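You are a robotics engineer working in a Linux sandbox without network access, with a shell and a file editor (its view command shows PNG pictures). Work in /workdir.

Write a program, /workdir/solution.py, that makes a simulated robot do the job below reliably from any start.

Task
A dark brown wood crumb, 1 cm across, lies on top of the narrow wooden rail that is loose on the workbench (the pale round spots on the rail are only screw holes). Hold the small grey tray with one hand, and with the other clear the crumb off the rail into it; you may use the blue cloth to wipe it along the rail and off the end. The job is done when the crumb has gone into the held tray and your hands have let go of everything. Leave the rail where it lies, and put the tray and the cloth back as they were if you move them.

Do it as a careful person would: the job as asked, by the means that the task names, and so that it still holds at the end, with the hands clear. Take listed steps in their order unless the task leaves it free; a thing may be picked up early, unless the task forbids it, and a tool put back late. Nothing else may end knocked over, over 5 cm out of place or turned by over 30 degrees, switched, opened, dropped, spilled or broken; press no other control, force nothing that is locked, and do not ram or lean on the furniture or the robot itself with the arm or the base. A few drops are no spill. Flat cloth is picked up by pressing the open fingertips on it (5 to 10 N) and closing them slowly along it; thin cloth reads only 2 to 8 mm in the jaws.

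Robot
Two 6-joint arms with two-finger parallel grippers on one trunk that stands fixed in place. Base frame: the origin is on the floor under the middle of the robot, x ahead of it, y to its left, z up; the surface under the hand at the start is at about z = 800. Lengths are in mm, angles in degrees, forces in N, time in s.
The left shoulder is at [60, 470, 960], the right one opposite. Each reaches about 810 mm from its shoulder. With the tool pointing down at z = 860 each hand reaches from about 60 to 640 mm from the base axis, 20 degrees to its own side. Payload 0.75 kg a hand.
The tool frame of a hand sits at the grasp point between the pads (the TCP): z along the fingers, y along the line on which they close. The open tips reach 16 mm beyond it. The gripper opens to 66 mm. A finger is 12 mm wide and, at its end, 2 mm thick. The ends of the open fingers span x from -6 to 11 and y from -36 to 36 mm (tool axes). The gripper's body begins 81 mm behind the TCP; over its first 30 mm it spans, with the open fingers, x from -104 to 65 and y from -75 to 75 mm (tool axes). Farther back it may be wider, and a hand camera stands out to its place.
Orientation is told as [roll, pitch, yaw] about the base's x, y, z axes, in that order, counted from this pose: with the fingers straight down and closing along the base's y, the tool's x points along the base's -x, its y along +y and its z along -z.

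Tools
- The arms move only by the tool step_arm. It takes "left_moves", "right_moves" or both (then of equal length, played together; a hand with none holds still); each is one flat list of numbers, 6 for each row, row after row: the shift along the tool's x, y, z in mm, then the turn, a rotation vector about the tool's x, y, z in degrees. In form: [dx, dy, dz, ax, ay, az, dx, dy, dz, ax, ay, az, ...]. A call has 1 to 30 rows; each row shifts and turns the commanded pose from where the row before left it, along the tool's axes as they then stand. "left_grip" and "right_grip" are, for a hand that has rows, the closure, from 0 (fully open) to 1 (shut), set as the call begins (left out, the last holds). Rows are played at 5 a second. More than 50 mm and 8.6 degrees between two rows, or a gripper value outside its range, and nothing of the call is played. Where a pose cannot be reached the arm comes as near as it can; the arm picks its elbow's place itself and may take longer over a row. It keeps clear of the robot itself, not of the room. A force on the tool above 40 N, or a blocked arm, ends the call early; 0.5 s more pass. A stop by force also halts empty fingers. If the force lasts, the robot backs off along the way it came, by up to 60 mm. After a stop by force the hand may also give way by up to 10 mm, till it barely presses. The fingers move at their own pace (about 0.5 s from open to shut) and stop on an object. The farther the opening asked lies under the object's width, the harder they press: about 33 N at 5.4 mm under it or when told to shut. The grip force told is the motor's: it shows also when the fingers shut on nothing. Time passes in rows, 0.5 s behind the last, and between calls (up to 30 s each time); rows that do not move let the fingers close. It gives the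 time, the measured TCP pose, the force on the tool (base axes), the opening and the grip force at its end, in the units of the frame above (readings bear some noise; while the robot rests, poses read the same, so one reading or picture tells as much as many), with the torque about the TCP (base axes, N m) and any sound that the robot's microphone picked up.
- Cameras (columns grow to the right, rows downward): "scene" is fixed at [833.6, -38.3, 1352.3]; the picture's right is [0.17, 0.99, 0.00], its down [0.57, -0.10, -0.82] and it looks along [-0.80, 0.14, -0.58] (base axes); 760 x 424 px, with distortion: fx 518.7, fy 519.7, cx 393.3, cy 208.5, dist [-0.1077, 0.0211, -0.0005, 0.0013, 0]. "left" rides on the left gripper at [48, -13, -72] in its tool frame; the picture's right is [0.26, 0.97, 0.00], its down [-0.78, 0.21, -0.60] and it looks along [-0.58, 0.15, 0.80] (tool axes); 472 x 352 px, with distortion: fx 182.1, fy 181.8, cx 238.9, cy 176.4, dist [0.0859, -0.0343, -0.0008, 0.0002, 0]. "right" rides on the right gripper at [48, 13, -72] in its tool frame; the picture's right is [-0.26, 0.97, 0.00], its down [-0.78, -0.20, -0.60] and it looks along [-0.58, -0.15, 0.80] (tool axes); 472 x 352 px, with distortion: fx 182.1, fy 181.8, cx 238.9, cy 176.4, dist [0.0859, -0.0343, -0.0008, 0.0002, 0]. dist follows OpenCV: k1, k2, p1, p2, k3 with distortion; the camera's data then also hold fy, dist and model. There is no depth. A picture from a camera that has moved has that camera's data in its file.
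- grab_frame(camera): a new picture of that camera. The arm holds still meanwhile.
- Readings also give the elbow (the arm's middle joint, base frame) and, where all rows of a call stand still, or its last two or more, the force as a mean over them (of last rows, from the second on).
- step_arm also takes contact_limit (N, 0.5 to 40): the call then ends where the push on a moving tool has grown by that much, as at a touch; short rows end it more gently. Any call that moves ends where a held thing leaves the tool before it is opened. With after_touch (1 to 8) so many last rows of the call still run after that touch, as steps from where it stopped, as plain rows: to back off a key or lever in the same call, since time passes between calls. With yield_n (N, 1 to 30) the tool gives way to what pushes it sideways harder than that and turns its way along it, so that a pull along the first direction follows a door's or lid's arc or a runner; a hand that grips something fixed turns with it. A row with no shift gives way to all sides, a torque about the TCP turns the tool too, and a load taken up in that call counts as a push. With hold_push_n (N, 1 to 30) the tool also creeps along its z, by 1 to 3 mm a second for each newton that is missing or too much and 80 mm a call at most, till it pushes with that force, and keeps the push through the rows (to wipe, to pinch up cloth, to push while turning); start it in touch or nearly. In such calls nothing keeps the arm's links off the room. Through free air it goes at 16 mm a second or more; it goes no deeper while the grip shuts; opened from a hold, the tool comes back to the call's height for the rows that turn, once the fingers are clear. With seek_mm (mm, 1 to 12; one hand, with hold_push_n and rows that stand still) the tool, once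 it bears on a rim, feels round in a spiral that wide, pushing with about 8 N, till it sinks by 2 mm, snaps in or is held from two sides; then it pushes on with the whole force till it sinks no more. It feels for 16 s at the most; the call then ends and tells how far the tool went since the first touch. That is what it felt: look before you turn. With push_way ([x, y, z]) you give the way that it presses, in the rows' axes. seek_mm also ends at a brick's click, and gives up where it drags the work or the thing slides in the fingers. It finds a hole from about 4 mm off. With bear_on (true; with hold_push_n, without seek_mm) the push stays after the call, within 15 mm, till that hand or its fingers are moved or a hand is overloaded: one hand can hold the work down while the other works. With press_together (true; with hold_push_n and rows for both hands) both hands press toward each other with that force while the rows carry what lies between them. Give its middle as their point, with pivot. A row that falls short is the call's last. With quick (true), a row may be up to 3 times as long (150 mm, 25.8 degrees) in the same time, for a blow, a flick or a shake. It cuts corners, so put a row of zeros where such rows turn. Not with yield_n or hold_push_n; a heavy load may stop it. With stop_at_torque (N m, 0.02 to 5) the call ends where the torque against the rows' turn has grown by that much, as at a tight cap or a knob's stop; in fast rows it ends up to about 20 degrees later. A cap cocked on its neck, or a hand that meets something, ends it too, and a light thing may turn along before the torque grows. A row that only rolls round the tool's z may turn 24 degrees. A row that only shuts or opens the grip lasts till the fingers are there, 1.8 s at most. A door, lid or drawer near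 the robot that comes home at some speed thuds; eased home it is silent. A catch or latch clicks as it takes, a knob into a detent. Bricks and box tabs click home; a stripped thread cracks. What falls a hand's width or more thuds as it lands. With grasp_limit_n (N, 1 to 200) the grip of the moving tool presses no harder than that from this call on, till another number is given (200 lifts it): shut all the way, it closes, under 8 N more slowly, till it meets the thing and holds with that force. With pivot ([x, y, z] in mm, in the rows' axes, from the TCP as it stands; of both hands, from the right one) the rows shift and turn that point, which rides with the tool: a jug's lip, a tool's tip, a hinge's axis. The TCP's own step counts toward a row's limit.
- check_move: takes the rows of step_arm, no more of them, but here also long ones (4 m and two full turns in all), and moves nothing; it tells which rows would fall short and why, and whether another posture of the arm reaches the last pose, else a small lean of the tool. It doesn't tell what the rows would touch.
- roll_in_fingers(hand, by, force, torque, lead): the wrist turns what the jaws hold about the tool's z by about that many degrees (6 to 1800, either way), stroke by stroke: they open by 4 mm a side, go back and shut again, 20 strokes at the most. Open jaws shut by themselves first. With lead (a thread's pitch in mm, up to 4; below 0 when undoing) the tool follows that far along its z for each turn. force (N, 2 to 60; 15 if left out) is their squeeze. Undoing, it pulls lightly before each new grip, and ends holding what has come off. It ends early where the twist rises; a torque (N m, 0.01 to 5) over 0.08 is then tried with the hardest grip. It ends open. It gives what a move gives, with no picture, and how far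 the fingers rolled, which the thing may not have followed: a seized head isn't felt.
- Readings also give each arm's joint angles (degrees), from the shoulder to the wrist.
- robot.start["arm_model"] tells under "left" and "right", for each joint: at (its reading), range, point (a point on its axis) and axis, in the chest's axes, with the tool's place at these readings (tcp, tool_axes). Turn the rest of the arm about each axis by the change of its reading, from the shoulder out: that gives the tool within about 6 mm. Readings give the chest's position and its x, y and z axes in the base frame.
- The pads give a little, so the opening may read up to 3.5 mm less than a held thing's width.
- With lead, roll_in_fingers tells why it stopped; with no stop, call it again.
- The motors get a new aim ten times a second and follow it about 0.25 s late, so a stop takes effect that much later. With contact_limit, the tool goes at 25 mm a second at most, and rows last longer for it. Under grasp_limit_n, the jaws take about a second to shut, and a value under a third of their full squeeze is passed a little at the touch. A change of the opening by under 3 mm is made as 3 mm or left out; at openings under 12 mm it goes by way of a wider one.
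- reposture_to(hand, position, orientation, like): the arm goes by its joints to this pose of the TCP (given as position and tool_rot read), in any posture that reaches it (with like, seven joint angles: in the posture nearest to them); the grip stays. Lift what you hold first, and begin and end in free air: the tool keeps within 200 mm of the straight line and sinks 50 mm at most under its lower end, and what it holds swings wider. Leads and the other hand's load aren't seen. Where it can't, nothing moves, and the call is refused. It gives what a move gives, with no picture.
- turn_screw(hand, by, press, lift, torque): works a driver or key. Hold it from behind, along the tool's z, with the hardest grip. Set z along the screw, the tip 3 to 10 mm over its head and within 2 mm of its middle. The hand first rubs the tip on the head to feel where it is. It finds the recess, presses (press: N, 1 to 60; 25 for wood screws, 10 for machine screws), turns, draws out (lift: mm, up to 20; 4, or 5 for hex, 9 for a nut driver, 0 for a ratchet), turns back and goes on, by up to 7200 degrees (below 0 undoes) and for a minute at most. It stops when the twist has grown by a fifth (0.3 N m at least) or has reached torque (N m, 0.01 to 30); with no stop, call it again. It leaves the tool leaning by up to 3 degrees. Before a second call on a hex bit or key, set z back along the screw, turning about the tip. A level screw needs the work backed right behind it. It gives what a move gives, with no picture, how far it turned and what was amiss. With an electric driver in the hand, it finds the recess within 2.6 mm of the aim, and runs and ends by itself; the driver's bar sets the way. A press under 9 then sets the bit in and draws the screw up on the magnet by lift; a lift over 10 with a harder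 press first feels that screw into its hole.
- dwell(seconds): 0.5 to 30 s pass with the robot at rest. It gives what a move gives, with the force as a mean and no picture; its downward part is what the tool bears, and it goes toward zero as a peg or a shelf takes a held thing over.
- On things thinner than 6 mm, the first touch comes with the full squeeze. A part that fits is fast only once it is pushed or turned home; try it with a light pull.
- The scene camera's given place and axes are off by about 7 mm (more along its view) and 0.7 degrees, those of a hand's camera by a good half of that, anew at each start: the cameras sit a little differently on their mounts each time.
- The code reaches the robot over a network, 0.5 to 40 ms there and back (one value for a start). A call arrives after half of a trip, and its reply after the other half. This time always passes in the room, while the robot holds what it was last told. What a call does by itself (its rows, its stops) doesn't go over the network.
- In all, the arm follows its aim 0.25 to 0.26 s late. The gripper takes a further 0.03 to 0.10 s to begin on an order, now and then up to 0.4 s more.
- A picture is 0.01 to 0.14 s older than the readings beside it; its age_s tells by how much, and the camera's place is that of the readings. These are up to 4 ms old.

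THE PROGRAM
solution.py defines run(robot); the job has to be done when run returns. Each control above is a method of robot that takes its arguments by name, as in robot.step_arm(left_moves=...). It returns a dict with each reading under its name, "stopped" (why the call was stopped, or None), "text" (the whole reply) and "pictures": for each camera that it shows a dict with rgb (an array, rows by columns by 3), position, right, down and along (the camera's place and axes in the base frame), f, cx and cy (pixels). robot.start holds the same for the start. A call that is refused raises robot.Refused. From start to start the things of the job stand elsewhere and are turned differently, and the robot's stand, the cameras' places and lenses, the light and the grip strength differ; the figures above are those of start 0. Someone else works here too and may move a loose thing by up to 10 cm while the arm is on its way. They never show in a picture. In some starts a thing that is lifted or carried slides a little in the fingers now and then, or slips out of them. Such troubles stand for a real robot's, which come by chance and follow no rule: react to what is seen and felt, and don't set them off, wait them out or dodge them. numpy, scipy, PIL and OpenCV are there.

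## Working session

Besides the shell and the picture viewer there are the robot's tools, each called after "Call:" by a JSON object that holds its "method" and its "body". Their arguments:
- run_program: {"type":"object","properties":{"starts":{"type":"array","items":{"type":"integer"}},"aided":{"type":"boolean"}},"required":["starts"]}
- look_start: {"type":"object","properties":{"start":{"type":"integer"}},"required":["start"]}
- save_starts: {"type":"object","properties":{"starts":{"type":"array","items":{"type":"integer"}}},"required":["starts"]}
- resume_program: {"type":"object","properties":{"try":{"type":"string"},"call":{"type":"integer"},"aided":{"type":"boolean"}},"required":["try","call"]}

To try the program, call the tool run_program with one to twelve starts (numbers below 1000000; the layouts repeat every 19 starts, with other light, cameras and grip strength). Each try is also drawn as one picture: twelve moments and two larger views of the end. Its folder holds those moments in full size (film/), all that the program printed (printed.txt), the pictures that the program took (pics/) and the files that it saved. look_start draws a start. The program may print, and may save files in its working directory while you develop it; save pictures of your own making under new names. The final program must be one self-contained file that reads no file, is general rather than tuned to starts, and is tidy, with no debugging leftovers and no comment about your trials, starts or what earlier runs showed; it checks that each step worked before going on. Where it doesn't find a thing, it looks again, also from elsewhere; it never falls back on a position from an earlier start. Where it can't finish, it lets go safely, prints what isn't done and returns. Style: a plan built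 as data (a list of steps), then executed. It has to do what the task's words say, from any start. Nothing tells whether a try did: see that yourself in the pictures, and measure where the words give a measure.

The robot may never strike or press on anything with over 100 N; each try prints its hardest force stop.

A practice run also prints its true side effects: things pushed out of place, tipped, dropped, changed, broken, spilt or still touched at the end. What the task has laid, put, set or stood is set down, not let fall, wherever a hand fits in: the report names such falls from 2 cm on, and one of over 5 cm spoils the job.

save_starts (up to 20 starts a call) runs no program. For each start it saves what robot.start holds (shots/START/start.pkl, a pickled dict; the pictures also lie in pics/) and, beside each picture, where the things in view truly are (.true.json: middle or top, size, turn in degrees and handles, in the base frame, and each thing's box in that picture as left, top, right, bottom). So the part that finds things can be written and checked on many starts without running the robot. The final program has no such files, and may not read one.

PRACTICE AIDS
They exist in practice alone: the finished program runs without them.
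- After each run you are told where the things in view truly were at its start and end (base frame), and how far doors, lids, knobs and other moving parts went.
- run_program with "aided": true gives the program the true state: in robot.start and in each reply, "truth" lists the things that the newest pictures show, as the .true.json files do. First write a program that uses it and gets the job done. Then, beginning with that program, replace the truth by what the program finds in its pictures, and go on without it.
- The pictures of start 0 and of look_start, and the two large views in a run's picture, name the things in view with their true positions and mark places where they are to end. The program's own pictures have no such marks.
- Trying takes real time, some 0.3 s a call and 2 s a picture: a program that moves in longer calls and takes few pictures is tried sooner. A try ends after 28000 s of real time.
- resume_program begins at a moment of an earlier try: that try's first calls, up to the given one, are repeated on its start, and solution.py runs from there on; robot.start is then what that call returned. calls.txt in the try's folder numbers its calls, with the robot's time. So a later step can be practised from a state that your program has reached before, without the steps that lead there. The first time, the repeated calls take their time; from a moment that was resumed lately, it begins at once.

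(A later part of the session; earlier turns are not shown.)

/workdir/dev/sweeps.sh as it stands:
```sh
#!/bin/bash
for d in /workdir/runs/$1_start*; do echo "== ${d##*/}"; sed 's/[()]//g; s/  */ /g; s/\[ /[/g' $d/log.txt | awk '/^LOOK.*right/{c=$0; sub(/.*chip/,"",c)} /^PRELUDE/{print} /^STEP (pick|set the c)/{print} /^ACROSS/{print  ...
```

Call:
{"method": "run_program", "body": {"starts": [3,10,13,18,2,7], "aided": true}}

```text
start 3: the program ran to its end; ended at 334 s after 322 calls; force stops 0; side effects: none; picture: runs/026_start3/film.png
truly, at the start (base frame, mm): screw tray middle [345.0, 69.0, 816.0], turned 6.0 degrees; bung chip middle [470.0, -30.0, 840.0], turned 90.0 degrees; aft toe rail middle [470.0, -300.0, 819.0], turned 90.0 degrees; microfibre cloth middle [499.0, 401.0, 803.0], its own corners [[686.0, 256.0, 804.0], [643.0, 577.0, 803.0], [323.0, 540.0, 804.0], [365.0, 220.0, 803.0]], 100% lying open; spare pack release button middle [523.0, -390.0, 825.0], slid to -0.0 (shut 0.0, open 4.0); flat pry bar middle [675.0, -131.0, 812.0], turned 90.0 degrees; battery pack middle [580.0, -390.0, 822.0], turned 180.0 degrees; toe rail screw middle [738.0, 293.0, 807.0], turned 90.0 degrees; toe rail screw middle [738.0, 62.0, 807.0], turned 90.0 degrees
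truly, at the end (base frame, mm): screw tray middle [343.0, 61.0, 816.0], turned 7.0 degrees; bung chip middle [343.0, 32.0, 806.0], turned 93.0 degrees; aft toe rail middle [469.0, -301.0, 819.0], turned 90.0 degrees; flat pry bar middle [675.0, -131.0, 812.0], turned 90.0 degrees; spare pack release button middle [523.0, -390.0, 825.0], slid to -0.0 (shut 0.0, open 4.0); battery pack middle [580.0, -390.0, 822.0], turned 180.0 degrees; microfibre cloth middle [499.0, 401.0, 803.0], its own corners [[686.0, 256.0, 804.0], [643.0, 577.0, 803.0], [323.0, 540.0, 804.0], [365.0, 220.0, 803.0]], 100% lying open; forward toe rail middle [738.0, -352.0, 819.0], turned 90.0 degrees; toe rail screw middle [738.0, 62.0, 807.0], turned 90.0 degrees; battery charger middle [610.0, -535.0, 824.0], turned 90.0 degrees; rubber mallet middle [845.0, -390.0, 825.0], turned 93.0 degrees
truly, parts that move: spare pack release button slides from 0 (shut) to 4 (open) mm: -0 at the start, -0 to -0 on the way, -0 at the end
Setback (bring the tray to the rail): the tray has slid in the fingers
Setback (sweep the crumb into the tray): the crumb is not where it was seen
Setback (sweep the crumb into the tray): the crumb is not where it was seen
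Setback (find the crumb): the crumb is neither on the rail nor in the tray
Setback (find the crumb): the crumb is not to be seen
Done: the crumb is in the tray, and the tray is back in its place.

start 10: the program ran to its end; ended at 218 s after 202 calls; force stops 12, the hardest at 40 N; side effects: screw tray was pushed out of place; screw tray is still touched; picture: runs/026_start10/film.png
truly, at the start (base frame, mm): screw tray middle [504.0, 97.0, 816.0], turned 3.0 degrees; aft toe rail middle [470.0, -300.0, 819.0], turned 90.0 degrees; microfibre cloth middle [499.0, 401.0, 803.0], its own corners [[686.0, 256.0, 804.0], [643.0, 577.0, 803.0], [323.0, 540.0, 804.0], [365.0, 220.0, 803.0]], 100% lying open
truly, at the end (base frame, mm): screw tray middle [451.0, 104.0, 975.0], turned -3.0 degrees; bung chip middle [485.0, -77.0, 802.0], turned 134.0 degrees; flat pry bar middle [675.0, -131.0, 812.0], turned 90.0 degrees; aft toe rail middle [467.0, -300.0, 819.0], turned 92.0 degrees; spare pack release button middle [523.0, -390.0, 825.0], slid to -0.0 (shut 0.0, open 4.0); battery pack middle [580.0, -390.0, 822.0], turned 180.0 degrees; microfibre cloth middle [499.0, 401.0, 803.0], its own corners [[686.0, 256.0, 804.0], [643.0, 577.0, 803.0], [323.0, 540.0, 804.0], [365.0, 220.0, 803.0]], 100% lying open; toe rail screw middle [738.0, 62.0, 807.0], turned 90.0 degrees; forward toe rail middle [738.0, -352.0, 819.0], turned 90.0 degrees; long screwdriver middle [795.0, 19.0, 813.0], turned -92.0 degrees; toe rail screw middle [738.0, 293.0, 807.0], turned 90.0 degrees; rubber mallet middle [845.0, -390.0, 825.0], turned 93.0 degrees
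truly, parts that move: spare pack release button slides from 0 (shut) to 4 (open) mm: -0 at the start, -0 to -0 on the way, -0 at the end
Setback (bring the tray to the rail): the tray has slid in the fingers
Setback (pick up the fallen crumb): the right hand was stopped on its way
Setback (pick up the fallen crumb): the right hand was stopped on its way
Setback (pick up the fallen crumb): the right hand was stopped on its way
Setback (pick up the fallen crumb): the right hand was stopped on its way
Setback (pick up the fallen crumb): the right hand was stopped on its way
Setback (pick up the fallen crumb): the right hand was stopped on its way
Setback (pick up the fallen crumb): the right hand was stopped on its way
Setback (pick up the fallen crumb): the right hand was stopped on its way
Setback (pick up the fallen crumb): the right hand was stopped on its way
Setback (pick up the fallen crumb): the right hand was stopped on its way
Setback: the right hand was stopped on its way
Setback: the right hand was stopped on its way
Not done: could not pick up the fallen crumb. The crumb is not in the tray. The tray is not known to be back in its place.

start 13: the program ran to its end; ended at 148 s after 136 calls; force stops 0; side effects: none; picture: runs/026_start13/film.png
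truly, at the start (base frame, mm): screw tray middle [565.0, 155.0, 816.0], turned -156.0 degrees; bung chip middle [470.0, -30.0, 840.0], turned 90.0 degrees; aft toe rail middle [470.0, -300.0, 819.0], turned 90.0 degrees; microfibre cloth middle [499.0, 401.0, 803.0], its own corners [[686.0, 256.0, 804.0], [643.0, 577.0, 803.0], [323.0, 540.0, 804.0], [365.0, 220.0, 803.0]], 100% lying open; flat pry bar middle [675.0, -131.0, 812.0], turned 90.0 degrees; spare pack release button middle [523.0, -390.0, 825.0], slid to -0.0 (shut 0.0, open 4.0)
truly, at the end (base frame, mm): screw tray middle [568.0, 154.0, 816.0], turned -156.0 degrees; bung chip middle [585.0, 129.0, 806.0], turned -77.0 degrees; aft toe rail middle [470.0, -302.0, 819.0], turned 89.0 degrees; microfibre cloth middle [499.0, 401.0, 803.0], its own corners [[686.0, 256.0, 804.0], [643.0, 577.0, 803.0], [323.0, 540.0, 804.0], [365.0, 220.0, 803.0]], 100% lying open; flat pry bar middle [675.0, -131.0, 812.0], turned 90.0 degrees; spare pack release button middle [523.0, -390.0, 825.0], slid to -0.0 (shut 0.0, open 4.0); toe rail screw middle [738.0, 62.0, 807.0], turned 90.0 degrees; battery pack middle [580.0, -390.0, 822.0], turned 180.0 degrees; sanding block middle [805.0, 310.0, 815.0], turned 92.0 degrees; long screwdriver middle [795.0, 19.0, 813.0], turned -92.0 degrees; forward toe rail middle [738.0, -352.0, 819.0], turned 90.0 degrees; battery charger middle [610.0, -535.0, 824.0], turned 90.0 degrees; rubber mallet middle [845.0, -390.0, 825.0], turned 93.0 degrees
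truly, parts that move: spare pack release button slides from 0 (shut) to 4 (open) mm: -0 at the start, -0 to -0 on the way, -0 at the end
Done: the crumb is in the tray, and the tray is back in its place.

start 18: the program ran to its end; ended at 172 s after 168 calls; force stops 0; side effects: none; picture: runs/026_start18/film.png
truly, at the start (base frame, mm): screw tray middle [365.0, 78.0, 816.0], turned -129.0 degrees; bung chip middle [470.0, -80.0, 840.0], turned 90.0 degrees; microfibre cloth middle [499.0, 351.0, 803.0], its own corners [[686.0, 206.0, 804.0], [643.0, 527.0, 803.0], [323.0, 490.0, 804.0], [365.0, 170.0, 803.0]], 100% lying open; aft toe rail middle [470.0, -350.0, 819.0], turned 90.0 degrees; flat pry bar middle [675.0, -181.0, 812.0], turned 90.0 degrees; spare pack release button middle [523.0, -440.0, 825.0], slid to -0.0 (shut 0.0, open 4.0); toe rail screw middle [738.0, 243.0, 807.0], turned 90.0 degrees; battery pack middle [580.0, -440.0, 822.0], turned 180.0 degrees
truly, at the end (base frame, mm): screw tray middle [369.0, 75.0, 816.0], turned -128.0 degrees; bung chip middle [354.0, 52.0, 806.0], turned 94.0 degrees; aft toe rail middle [469.0, -349.0, 819.0], turned 90.0 degrees; flat pry bar middle [675.0, -181.0, 812.0], turned 90.0 degrees; spare pack release button middle [523.0, -440.0, 825.0], slid to -0.0 (shut 0.0, open 4.0); microfibre cloth middle [499.0, 351.0, 803.0], its own corners [[686.0, 206.0, 804.0], [643.0, 527.0, 803.0], [323.0, 490.0, 804.0], [365.0, 170.0, 803.0]], 100% lying open; battery pack middle [580.0, -440.0, 822.0], turned 180.0 degrees; forward toe rail middle [738.0, -402.0, 819.0], turned 90.0 degrees; battery charger middle [610.0, -585.0, 824.0], turned 90.0 degrees
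truly, parts that move: spare pack release button slides from 0 (shut) to 4 (open) mm: -0 at the start, -0 to -0 on the way, -0 at the end
Done: the crumb is in the tray, and the tray is back in its place.

start 2: the program ran to its end; ended at 276 s after 292 calls; force stops 0; side effects: none; picture: runs/026_start2/film.png
truly, at the start (base frame, mm): screw tray middle [526.0, 69.0, 816.0], turned -142.0 degrees; aft toe rail middle [420.0, -350.0, 819.0], turned 90.0 degrees; microfibre cloth middle [449.0, 351.0, 803.0], its own corners [[636.0, 206.0, 804.0], [593.0, 527.0, 803.0], [273.0, 490.0, 804.0], [315.0, 170.0, 803.0]], 100% lying open
truly, at the end (base frame, mm): screw tray middle [527.0, 68.0, 816.0], turned -143.0 degrees; bung chip middle [543.0, 32.0, 807.0], turned -162.0 degrees; aft toe rail middle [419.0, -350.0, 819.0], turned 90.0 degrees; toe rail screw middle [688.0, 243.0, 807.0], turned 90.0 degrees; toe rail screw middle [688.0, 12.0, 807.0], turned 90.0 degrees; flat pry bar middle [625.0, -181.0, 812.0], turned 90.0 degrees; spare pack release button middle [473.0, -440.0, 825.0], slid to -0.0 (shut 0.0, open 4.0); microfibre cloth middle [449.0, 351.0, 803.0], its own corners [[636.0, 206.0, 804.0], [593.0, 527.0, 803.0], [273.0, 490.0, 804.0], [315.0, 170.0, 803.0]], 100% lying open; long screwdriver middle [745.0, -31.0, 813.0], turned -92.0 degrees; battery pack middle [530.0, -440.0, 822.0], turned 180.0 degrees; sanding block middle [755.0, 260.0, 815.0], turned 92.0 degrees; forward toe rail middle [688.0, -402.0, 819.0], turned 90.0 degrees; toe rail screw middle [688.0, 473.0, 807.0], turned 90.0 degrees; sponge middle [760.0, 450.0, 816.0]; battery charger middle [560.0, -585.0, 824.0], turned 90.0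 degrees
truly, parts that move: spare pack release button slides from 0 (shut) to 4 (open) mm: -0 at the start, -0 to -0 on the way, -0 at the end
Setback (sweep the crumb into the tray): the crumb has moved
Done: the crumb is in the tray, and the tray is back in its place.

start 7: the program ran to its end; ended at 172 s after 151 calls; force stops 0; side effects: none; picture: runs/026_start7/film.png
truly, at the start (base frame, mm): screw tray middle [381.0, 132.0, 816.0], turned -49.0 degrees; bung chip middle [420.0, -30.0, 840.0], turned 90.0 degrees; aft toe rail middle [420.0, -300.0, 819.0], turned 90.0 degrees; flat pry bar middle [625.0, -131.0, 812.0], turned 90.0 degrees; microfibre cloth middle [449.0, 401.0, 803.0], its own corners [[636.0, 256.0, 804.0], [593.0, 577.0, 803.0], [273.0, 540.0, 804.0], [315.0, 220.0, 803.0]], 100% lying open; toe rail screw middle [688.0, 62.0, 807.0], turned 90.0 degrees; battery pack middle [530.0, -390.0, 822.0], turned 180.0 degrees
truly, at the end (base frame, mm): screw tray middle [382.0, 129.0, 816.0], turned -49.0 degrees; bung chip middle [374.0, 125.0, 806.0], turned -132.0 degrees; aft toe rail middle [420.0, -299.0, 819.0], turned 90.0 degrees; microfibre cloth middle [449.0, 401.0, 803.0], its own corners [[636.0, 256.0, 804.0], [593.0, 577.0, 803.0], [273.0, 540.0, 804.0], [315.0, 220.0, 803.0]], 100% lying open; flat pry bar middle [625.0, -131.0, 812.0], turned 90.0 degrees; spare pack release button middle [473.0, -390.0, 825.0], slid to -0.0 (shut 0.0, open 4.0); battery pack middle [530.0, -390.0, 822.0], turned 180.0 degrees; forward toe rail middle [688.0, -352.0, 819.0], turned 90.0 degrees; battery charger middle [560.0, -535.0, 824.0], turned 90.0 degrees
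truly, parts that move: spare pack release button slides from 0 (shut) to 4 (open) mm: -0 at the start, -0 to -0 on the way, -0 at the end
Setback (pick up the fallen crumb): the crumb has moved
Setback (pick up the fallen crumb): the crumb has moved
Done: the crumb is in the tray, and the tray is back in its place.
```

```bash
cd /workdir; dev/sweeps.sh 026
```

```text
== 026_start10
ACROSS 3.6 |  [470, -30, 840] 90 0
PRELUDE 93 -9.5 38
STEP pick up the fallen crumb
== 026_start13
ACROSS -0.2 |  [470, -30, 840] 90 0
PRELUDE 30 9.1 31
PRELUDE failed the right hand does not reach [463. -9. 862.]
ACROSS -1.3 |  [472, -32, 840] 83 0
   steer 0 back 54.4 across -2.9 |  [472, -32, 840] 83 0
   steer 0 back 37.9 across -0.8 |  [472, -16, 840] 84 0
   steer 0 back 20.3 across 0.3 |  [472, 2, 840] 86 0
== 026_start18
ACROSS 1.1 |  [470, -80, 840] 90 0
PRELUDE 27 9.3 21
ACROSS 8.0 |  [462, -55, 840] 110 0
   steer -36 back 26.7 across 6.9 |  [462, -55, 840] 110 0
   steer -36 back 17.4 across 0.0 |  [469, -46, 840] 116 0
ACROSS 0.8 |  [469, -46, 840] 116 0
   steer 0 back 17.5 across -0.3 |  [469, -46, 840] 116 0
== 026_start2
ACROSS -0.5 |  [420, -80, 840] 90 0
PRELUDE 95 -8.1 37
ACROSS -8.5 |  [430, -121, 840] 126 13
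ACROSS -8.6 |  [430, -121, 840] 126 13
   steer 36 back 98.7 across -8.7 |  [430, -121, 840] 126 12
ACROSS 4.8 |  [413, -125, 841] 88 86
ACROSS 5.2 |  [413, -125, 841] 88 86
   steer -21 back 96.5 across 4.6 |  [412, -125, 841] 88 79
   steer -21 back 87.9 across -0.1 |  [417, -115, 841] 82 92
ACROSS 2.0 |  [417, -115, 841] 82 92
   steer -5 back 87.4 across 0.4 |  [417, -115, 841] 82 92
   steer -5 back 72.4 across -1.9 |  [419, -98, 841] 99 92
   steer -5 back 58.3 across -3.3 |  [421, -85, 841] 103 92
ACROSS -2.8 |  [421, -85, 841] 103 92
   steer 0 back 57.2 across -3.4 |  [421, -85, 841] 103 92
   steer 0 back 42.9 across -4.2 |  [422, -70, 841] 104 92
== 026_start3
ACROSS 1.1 |  [470, -30, 840] 90 0
PRELUDE 105 -8.9 4
ACROSS -9.2 |  [480, -83, 840] 94 0
   steer 36 back 103.9 across -9.8 |  [480, -83, 840] 94 0
   steer 36 back 98.1 across -7.2 |  [476, -77, 840] 99 0
   steer 36 back 94.6 across -6.9 |  [477, -76, 841] 85 3
ACROSS -5.7 |  [475, -63, 841] 99 2
ACROSS -4.8 |  [475, -63, 841] 99 2
   steer 28 back 82.2 across -5.9 |  [475, -63, 841] 99 2
   steer 28 back 75.9 across -3.4 |  [471, -55, 840] 92 0
   steer 28 back 69.2 across 0.3 |  [467, -49, 840] 92 0
ACROSS 1.1 |  [467, -49, 840] 92 0
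   steer -7 back 74.9 across 0.5 |  [467, -49, 840] 92 0
   steer -7 back 57.4 across -1.7 |  [470, -31, 840] 93 0
   steer -7 back 37.4 across -4.2 |  [473, -13, 840] 95 0
ACROSS -3.2 |  [473, -13, 840] 95 0
== 026_start7
ACROSS -0.2 |  [420, -30, 840] 90 0
PRELUDE 136 -6.7 -5
STEP pick up the fallen crumb
STEP set the crumb in the tray
```

```bash
cd /workdir; ls; wc -l dev/*.py; cat build.sh
```

```text
__pycache__
build.sh
dev
dev_013
dev_016
dev_019
dev_pinch_version
pics
runs
shots
solution.py
start0
summ.py
   10 dev/cl.py
   10 dev/crop.py
   14 dev/dock.py
   11 dev/ed.py
   43 dev/env.py
   21 dev/geo.py
   31 dev/kin.py
   55 dev/lib0.py
   13 dev/mkset.py
   11 dev/mont.py
   11 dev/mp.py
   11 dev/p0_debug.py
  236 dev/p1_motion.py
  153 dev/p2_camera.py
  278 dev/p3_vision.py
  693 dev/p4_job.py
   11 dev/pushes.py
   16 dev/replay_tray.py
   23 dev/specks.py
   17 dev/sw.py
   21 dev/t_fit.py
   19 dev/t_hyst.py
   24 dev/t_off.py
   41 dev/t_pinch.py
   61 dev/t_pinch2.py
   48 dev/t_pinch3.py
   42 dev/t_sweep.py
 1924 total
#!/bin/bash
cd /workdir
if [ "$1" = final ]; then cat dev/p[1-4]*.py | grep -vE '^\s*(log|keep)\(' > solution.py
else cat dev/p[0-4]*.py > solution.py; fi
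python3 -m py_compile solution.py && rm -rf __pycache__ && wc -l solution.py
```

```bash
cd /workdir; cat dev/p0_debug.py dev/p1_motion.py dev/p2_camera.py
```

```text
import pickle
import numpy as np
np.set_printoptions(suppress=True, linewidth=220, precision=1)
def log(*a):
    with open('log.txt', 'a') as f: print(' '.join(str(x) for x in a).replace('array', '').replace('np.float64', ''), file=f)
SHOTS = [0]
def keep(reply, side, width, tag=''):
    SHOTS[0] += 1
    pickle.dump(dict(pic=reply['pictures'][side], truth=reply.get('truth'), width=width, side=side, tag=tag), open('v%03d_%s.pkl' % (SHOTS[0], side), 'wb'))
    T = {t['name']: t for t in reply.get('truth') or []}
    log('LOOK', SHOTS[0], side, tag, *['%s %s %d %d' % (n[-4:], [int(v) for v in T[n]['centre']], T[n]['yaw'], T[n]['tilt']) for n in ('screw tray', 'bung chip') if n in T])
"""Clear a wood crumb off a rail into a tray.

The left hand takes the tray by one wall and holds it like a dustpan against the rail's end. The right
hand sweeps the crumb along the rail with one fingertip, off the end and into the tray. The tray then
goes back to its place. A crumb that misses the tray is pinched off the bench and set down in it.

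Lengths are in mm and angles in degrees. A hand's position is the point between its fingertips. Each
hand steers by its own camera, so that the error in its readings drops out as it comes near.
"""
from collections import Counter, namedtuple
from itertools import cycle, product

import cv2
import numpy as np
from scipy import ndimage
from scipy.optimize import least_squares
from scipy.spatial.transform import Rotation

UP = np.array([0.0, 0.0, 1.0])
TIP = np.array([0.0, 0.0, 16.0])        # from the TCP to the fingertips, in tool axes
OPEN = 66.0
BENCH_Z = 800.0
TRAY = np.array([130.0, 90.0, 32.0])
TRAY_CORNER, TRAY_FLARE, TRAY_WALL = 10.0, 1.0, 2.0
RAIL = np.array([641.0, 32.0, 38.0])
RAIL_TOP_WIDTH = 27.0
CRUMB_HEIGHT = 5.0


class Setback(Exception):
    """A step did not work out."""


# ---------------------------------------------------------------- geometry

def turn(vector):
    return Rotation.from_rotvec(vector, degrees=True).as_matrix()


def turn_of(matrix):
    return Rotation.from_matrix(matrix).as_rotvec(degrees=True)


def way(heading):
    return np.array([np.cos(np.radians(heading)), np.sin(np.radians(heading)), 0.0])


def wrap(angle):
    return (angle + 180.0) % 360.0 - 180.0


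def apart(a, b):
    """The level distance between two points."""
    return float(np.linalg.norm((a - b)[:2]))


def leaning(heading, lean):
    """Tool axes that point down and `lean` degrees toward `heading`, with the camera on that side."""
    s, c = np.sin(np.radians(lean)), np.cos(np.radians(lean))
    x, z = way(heading) * c + UP * s, way(heading) * s - UP * c
    return np.column_stack([x, np.cross(z, x), z])


class Pose:
    """A place and three axes. The tray's are the middle of its underside and its long side, short side and up."""

    def __init__(self, p, R):
        self.p, self.R = np.array(p, float), np.array(R, float)

    def at(self, local):
        return self.p + np.asarray(local, float) @ self.R.T

    def local(self, point):
        return (np.asarray(point, float) - self.p) @ self.R

    def __matmul__(self, other):
        return Pose(self.at(other.p), self.R @ other.R)

    def inverse(self):
        return Pose(-self.p @ self.R, self.R.T)

    def shifted(self, by):
        return Pose(self.p + by, self.R)

    @property
    def heading(self):
        return np.degrees(np.arctan2(self.R[1, 0], self.R[0, 0]))


# ---------------------------------------------------------------- arms

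class Chain:
    """Forward and inverse kinematics of one arm."""

    def __init__(self, model, chest):
        self.used = [i for i, axis in enumerate(model["axis"]) if np.linalg.norm(axis) > 0.5]
        self.q0 = np.array(model["at"], float)[self.used]
        self.range = np.array(model["range"], float)[self.used]
        self.axes = np.array(model["axis"], float)[self.used]
        self.axes /= np.linalg.norm(self.axes, axis=1)[:, None]
        self.points = np.array(model["point"], float)[self.used] + chest
        self.R0 = Rotation.from_matrix(np.array(model["tool_axes"], float).T).as_matrix()
        self.p0 = np.array(model["tcp"], float) + chest + self.R0 @ TIP

    def forward(self, q):
        """The hand's pose and the Jacobian at the joint angles q."""
        R, t, axes, points = np.eye(3), np.zeros(3), [], []
        for axis, point, T in zip(self.axes, self.points, turn(self.axes * (q - self.q0)[:, None])):
            axes.append(R @ axis)
            points.append(R @ point + t)
            t, R = t + R @ (point - T @ point), R @ T
        p, axes = R @ self.p0 + t, np.array(axes)
        return Pose(p, R @ self.R0), np.vstack([np.radians(np.cross(axes, p - np.array(points))).T, axes.T])

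    def inverse(self, goal, seed):
        q = np.array(seed, float)
        for _ in range(40):
            pose, J = self.forward(q)
            miss = np.r_[goal.p - pose.p, turn_of(goal.R @ pose.R.T)]
            if np.abs(miss).max() < 0.005:
                return q
            step = np.linalg.solve(J.T @ J + 1e-4 * np.eye(6), J.T @ miss)
            q += step * min(1.0, 15.0 / np.abs(step).max())
        return None


class Arm:
    """One arm, moved along joint paths with the dead band of each joint's friction made up for."""

    def __init__(self, robot, side):
        self.robot, self.side = robot, side
        self.chain = Chain(robot.start["arm_model"][side], np.array(robot.start["chest position"], float))
        self.read(robot.start)
        self.aim = self.goal = self.pose
        self.before, self.offset, self.sense = self.q, np.zeros(6), np.zeros(6)

    def read(self, reply):
        side = self.side
        R = Rotation.from_euler("xyz", reply[side + "_tool_rot"], degrees=True).as_matrix() @ np.diag([-1.0, 1.0, -1.0])
        self.pose = Pose(np.array(reply[side + "_position"], float) + R @ TIP, R)
        self.width = reply[side + "_gripper_width"]
        joints = np.array(reply[side + "_joint angles"], float)[self.chain.used]
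        q = self.chain.inverse(self.pose, joints)
        self.q = joints if q is None else q

    def ease(self, goal):
        """How many degrees this pose keeps from the joints' stops, a straight elbow and a straight wrist."""
        q = self.chain.inverse(goal, self.q)
        if q is None:
            return -90.0
        return min((q - self.chain.range[:, 0]).min(), (self.chain.range[:, 1] - q).min(), q[2] - 25.0, q[4] - 12.0)

    def lead(self, q):
        """How far each joint's command has to run ahead of q. The shoulder's share grows with its load."""
        load = np.clip(q[1] / 30.0, -0.3, 1.6)
        middle = np.array([0.05, -0.05 - 0.5 * load, 0.0, 0.0, -0.1, 0.0])
        half = np.array([0.1, 1.0 + 0.25 * load, 0.22, 0.08, 0.2, 0.05])
        return middle + self.offset + half * self.sense

    def play(self, aims, **options):
        """Command these poses in turn. Returns False if the robot stopped on the way."""
        rows = []
        for aim in aims:
            shift, spin = aim.at(-TIP) - self.aim.at(-TIP), turn_of(self.aim.R.T @ aim.R)
            n = int(max(np.linalg.norm(shift) / 48.0, np.linalg.norm(spin) / 8.3)) + 1
            rows += [np.r_[(self.aim.R @ turn(spin * i / n)).T @ shift / n, spin / n] for i in range(n)]
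            self.aim = aim
        for k in range(0, len(rows), 30):
            reply = self.robot.step_arm(**{self.side + "_moves": np.ravel(rows[k:k + 30]).tolist()}, **options)
            self.read(reply)
            if reply["stopped"]:
                log('STOP', self.side, reply["stopped"])
                self.aim, self.offset = self.pose, np.zeros(6)
                return False
        return True

    def follow(self, path, turn_back=True):
        aims = []
        for q in path:
            moving = np.abs(q - self.before) > 0.06
            self.sense = np.where(moving & turn_back, np.sign(q - self.before), self.sense)
            self.before = np.where(moving, q, self.before)
            aims.append(self.chain.forward(q + self.lead(q))[0])
        if not self.play(aims):
            raise Setback("the %s hand was stopped on its way" % self.side)

    def line(self, start, goal, pace, about):
        """Joint angles on the way to `goal`. The point `about` (tool axes) goes straight, some `pace` mm a step."""
        shift, spin = goal.at(about) - start.at(about), turn_of(goal.R @ start.R.T)
        n = int(max(np.linalg.norm(shift) / pace, np.linalg.norm(spin) / min(6.0, pace / 2.5)) * 1.25) + 1
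        path, q = [], self.q
        for s in np.arange(1, n + 1) / n:
            s = 0.5 * s + 0.5 * s * s * (3 - 2 * s)
            R = turn(spin * s) @ start.R
            q = self.chain.inverse(Pose(start.at(about) + shift * s - R @ about, R), q)
            if q is None or (q < self.chain.range[:, 0]).any() or (q > self.chain.range[:, 1]).any():
                raise Setback("the %s hand does not reach %s" % (self.side, goal.p.round()))
            path.append(q)
        self.goal = goal
        return path

    def move(self, goal, pace=25.0, about=(0.0, 0.0, 0.0)):
        """Go straight to `goal` through free air, and learn from what the joints fall short."""
        path, self.before = self.line(self.pose, goal, pace, about), self.q
        self.follow(path)
        self.offset = np.clip(self.offset + 0.6 * np.clip(path[-1] - self.q, -1.0, 1.0), -2.5, 2.5)
        log('move', self.side, goal.p.round(1), 'err', (self.pose.p - goal.p).round(1), 'q', self.q.round(0), 'off', self.offset.round(1))

    def rise(self, height):
        """Go up till the fingertips are so high over the bench; at full stretch also toward the shoulder."""
        short = BENCH_Z + height - self.pose.p[2]
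        if short > 3:
            inward = (self.chain.points[0] - self.pose.p) * [1, 1, 0] / apart(self.chain.points[0], self.pose.p)
            goals = [self.pose.shifted((UP + inward * share) * short) for share in (0.0, 0.3, 0.8)]
            self.move(max(goals, key=lambda goal: min(self.ease(goal), 0.0)), pace=8.0)

    def glide(self, by, pace=4.0, turn_back=True):
        """Shift the last goal, with no correction: the hand goes on bearing on what it touches."""
        self.follow(self.line(self.goal, self.goal.shifted(by), pace, np.zeros(3)), turn_back)
        log('glide', self.side, self.goal.p.round(1), 'err', (self.pose.p - self.goal.p).round(1))

    def touch_down(self, depth):
        """Sink till the hand stalls on something, `depth` mm at most, then ease off so that it rests lightly."""
        self.glide(-4.0 * UP)
        heights, stalled = [self.pose.p[2]], 0.0
        for _ in range(int(depth / 2) - 2):
            self.glide(-2.0 * UP)
            heights.append(self.pose.p[2])
            stalled = stalled + 2.0 if heights[-2] - heights[-1] < 0.8 else 0.0
            if stalled >= 6.0 and heights[-1] > self.goal.p[2] + 3.5:
                return self.glide(UP * (stalled - 1.0), turn_back=False)
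        raise Setback("the %s hand does not touch down" % self.side)

    def grip(self, width, force=200.0, wait=2):
        self.play([self.aim] * wait, **{self.side + "_grip": float(1.0 - width / OPEN), "grasp_limit_n": force})
        log('grip', self.side, width, '->', self.width)


# ---------------------------------------------------------------- pictures

def sample(image, pixels):
    grid = np.asarray(pixels, np.float32)
    shape = grid.shape[:-1]
    grid = grid.reshape(-1, shape[-1], 2)
    out = cv2.remap(np.asarray(image, np.float32), grid[..., 0], grid[..., 1], cv2.INTER_LINEAR, borderMode=cv2.BORDER_REPLICATE)
    return out.reshape(shape + image.shape[2:])


def plane_grid(centre, heading, along, across):
    """Points of a level grid: columns run along `heading`, rows across it."""
    return centre + along[None, :, None] * way(heading) + across[:, None, None] * way(heading + 90)


class View:
    """One picture with its camera's place, and its pixels sorted by colour relative to the bench."""

    def __init__(self, picture):
        self.rgb = np.asarray(picture["rgb"], np.float32)
        self.K = np.array([[picture["f"], 0, picture["cx"]], [0, picture.get("fy", picture["f"]), picture["cy"]], [0, 0, 1.0]])
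        self.dist = np.array(picture.get("dist", np.zeros(5)), float)
        self.origin = np.array(picture["position"], float)
        self.axes = Rotation.from_matrix(np.array([picture[k] for k in ("right", "down", "along")], float)).as_matrix()
        self.free = np.ones(self.rgb.shape[:2], np.uint8)
        self.sort_colours()

    def sort_colours(self):
        logs = np.log(cv2.GaussianBlur(self.rgb, (0, 0), 1.0) + 6.0)
        tones = np.dstack([logs[..., 2] - logs[..., 0], logs[..., 0] + logs[..., 2] - 2 * logs[..., 1], logs.mean(2)])
        spots = self.project(plane_grid(np.array([430.0, 0.0, BENCH_Z]), 0, np.arange(-200, 200, 5.0), np.arange(-500, 400, 5.0)))
        seen = sample(tones, spots)[self.inside(spots)]
        if len(seen) < 200:
            seen = tones[::4, ::4].reshape(-1, 3)
        seen = seen[seen[:, 2] > np.percentile(seen[:, 2], 95) - 0.6]
        seen = seen[seen[:, 0] < np.percentile(seen[:, 0], 5) + 0.35]
        self.bench_tone = np.median(seen[seen[:, 1] < np.percentile(seen[:, 1], 20) + 0.06], 0)
        self.blue, self.red, self.light = np.moveaxis(tones - self.bench_tone, 2, 0)
        red = cv2.GaussianBlur(self.red, (0, 0), 1.0)
        self.bench = (red < 0.05) & (self.blue < 0.28) & (self.light > -0.9)
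        self.brown = (red >= 0.05) & (self.blue < 0.22) & (self.light < 0.1)
        self.grey = (self.blue > 0.28) & (self.blue < 0.95) & (self.light > -0.75)

    def project(self, points):
        local = (np.asarray(points, float) - self.origin) @ self.axes.T
        depth = np.maximum(local[..., 2], 1e-3)
        x, y = local[..., 0] / depth, local[..., 1] / depth
        k1, k2, p1, p2, k3 = self.dist
        r2 = x * x + y * y
        gain = 1 + r2 * (k1 + r2 * (k2 + r2 * k3))
        u = self.K[0, 0] * (x * gain + 2 * p1 * x * y + p2 * (r2 + 2 * x * x)) + self.K[0, 2]
        v = self.K[1, 1] * (y * gain + p1 * (r2 + 2 * y * y) + 2 * p2 * x * y) + self.K[1, 2]
        return np.where((r2 < 3.2)[..., None], np.stack([u, v], -1), -1000.0)

    def slide_to(self, point, z):
        """The point at height z that is seen in the same direction as `point`."""
        ray = point - self.origin
        return self.origin + ray * (z - self.origin[2]) / ray[2]

    def inside(self, pixels):
        h, w = self.rgb.shape[:2]
        return (pixels[..., 0] > 2) & (pixels[..., 0] < w - 3) & (pixels[..., 1] > 2) & (pixels[..., 1] < h - 3)

    def shows(self, pixels):
        return self.inside(pixels) & (sample(self.free, pixels) > 0.99)

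    def edges(self, signal, pixels, normals, reach):
        """Where `signal` drops most steeply along each normal, and by how much."""
        steps = np.arange(-reach, reach + 0.01, 0.25)
        line = pixels[:, None] + normals[:, None] * steps[None, :, None]
        drop = sample(signal, line - normals[:, None]) - sample(signal, line + normals[:, None])
        best = drop.argmax(1)
        rows = np.arange(len(pixels))
        return line[rows, best], np.where((best > 0) & (best < len(steps) - 1), drop[rows, best], 0.0)


def outward_normals(pixels, ahead):
    tangents = ahead - pixels
    tangents /= np.maximum(np.linalg.norm(tangents, axis=-1, keepdims=True), 1e-9)
    return np.stack([-tangents[..., 1], tangents[..., 0]], -1)


class HandCamera:
    """A hand's camera. Its true seat on the hand is found from where the open fingertips show."""

    OUTLINE = np.array([[12.5, 9.2, -18.0], [8.4, 2.7, 0.0], [8.4, 0.0, 0.0], [-1.2, 0.0, 0.0], [-5.2, 0.0, -22.0]])
    PARTS = ([((-1.7, 9.0), (-0.3, 3.2), 0.5), ((-11.0, 21.5), (-0.5, 21.0), -52.0)],
             [((-11.0, 22.0), (-0.5, 22.0), -52.0), ((-13.0, 29.5), (-0.5, 25.5), -64.0),
              ((-18.0, 29.5), (-0.5, 28.0), -80.0), ((-18.0, 15.0), (-0.5, 28.0), -97.0)])

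    def __init__(self, arm):
        self.arm = arm
        first = View(arm.robot.start["pictures"][arm.side])
        self.mount_p, self.mount_R = arm.pose.local(first.origin), first.axes @ arm.pose.R
        self.shift = np.zeros(3)
        self.open_views = []
        self.place(first)

    def look(self):
        reply = self.arm.robot.grab_frame(camera=self.arm.side)
        keep(reply, self.arm.side, self.arm.width)
        return self.place(View(reply["pictures"][self.arm.side]))

    def place(self, view):
        R = view.axes.T @ self.mount_R
        view.hand = Pose(view.origin - R @ self.mount_p, R)
        view.width = self.arm.width
        if view.width > 60 and len(self.open_views) < 4:
            self.open_views.append(view)
            self.calibrate()
        view.origin = view.hand.at(self.mount_p + self.shift)
        for side in (-1, 1):
            for part in self.PARTS:
                corners = np.array([[x, side * (y + view.width / 2), z] for xs, ys, z in part for x in xs for y in ys])
                mix = np.linspace(0, 1, 25)[:, None, None, None]
                pixels = view.project(view.hand.at((corners[:, None] * mix + corners[None] * (1 - mix)).reshape(-1, 3)))
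                cv2.fillConvexPoly(view.free, cv2.convexHull(pixels[pixels[:, 0] > -999].round().astype(np.int32)), 0)
        view.free = cv2.erode(view.free, np.ones((3, 3), np.uint8))
        return view

    def outline(self, view, shift):
        points, ahead = [], []
        for side in (-1, 1):
            for i, n in ((0, 8), (2, 5), (3, 8)):
                a, b = (self.OUTLINE[i:i + 2] + [0, view.width / 2, 0]) * [1, side, 1]
                points.append(a + (b - a) * ((np.arange(n) + 0.7) / (n + 0.4))[:, None])
                ahead.append(points[-1] + (b - a) * side * 0.01)
        pixels, ahead = (view.project(view.origin + (np.vstack(P) - self.mount_p - shift[..., None, :]) @ view.hand.R.T) for P in (points, ahead))
        return pixels, outward_normals(pixels, ahead)

    def calibrate(self):
        back = self.mount_p / np.linalg.norm(self.mount_p)
        up = np.cross([0, 1, 0], back)
        across = np.arange(-11, 11.1, 1.0)
        shifts = np.stack(np.meshgrid(across, across, np.arange(-9, 9.1, 2.25)), -1).reshape(-1, 3) @ np.array([up, np.cross(back, up), back])
        score = 0
        for view in self.open_views:
            pixels, normals = self.outline(view, shifts)
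            score = score + np.clip(sample(view.light, pixels + 2 * normals) - sample(view.light, pixels - 2 * normals), -0.3, 0.5).mean(1)
        shift = shifts[score.argmax()]
        for _ in range(2):
            found = []
            for view in self.open_views:
                pixels, normals = self.outline(view, shift)
                found.append((view, normals) + view.edges(-np.exp(view.light), pixels, normals, 3.0))

            def misses(x):
                return np.concatenate([((self.outline(v, x)[0] - e) * n).sum(1)[s > 0.08] for v, n, e, s in found] + [x / 6.0])

            shift = least_squares(misses, shift, loss="soft_l1", f_scale=0.5).x
        self.shift = shift
```

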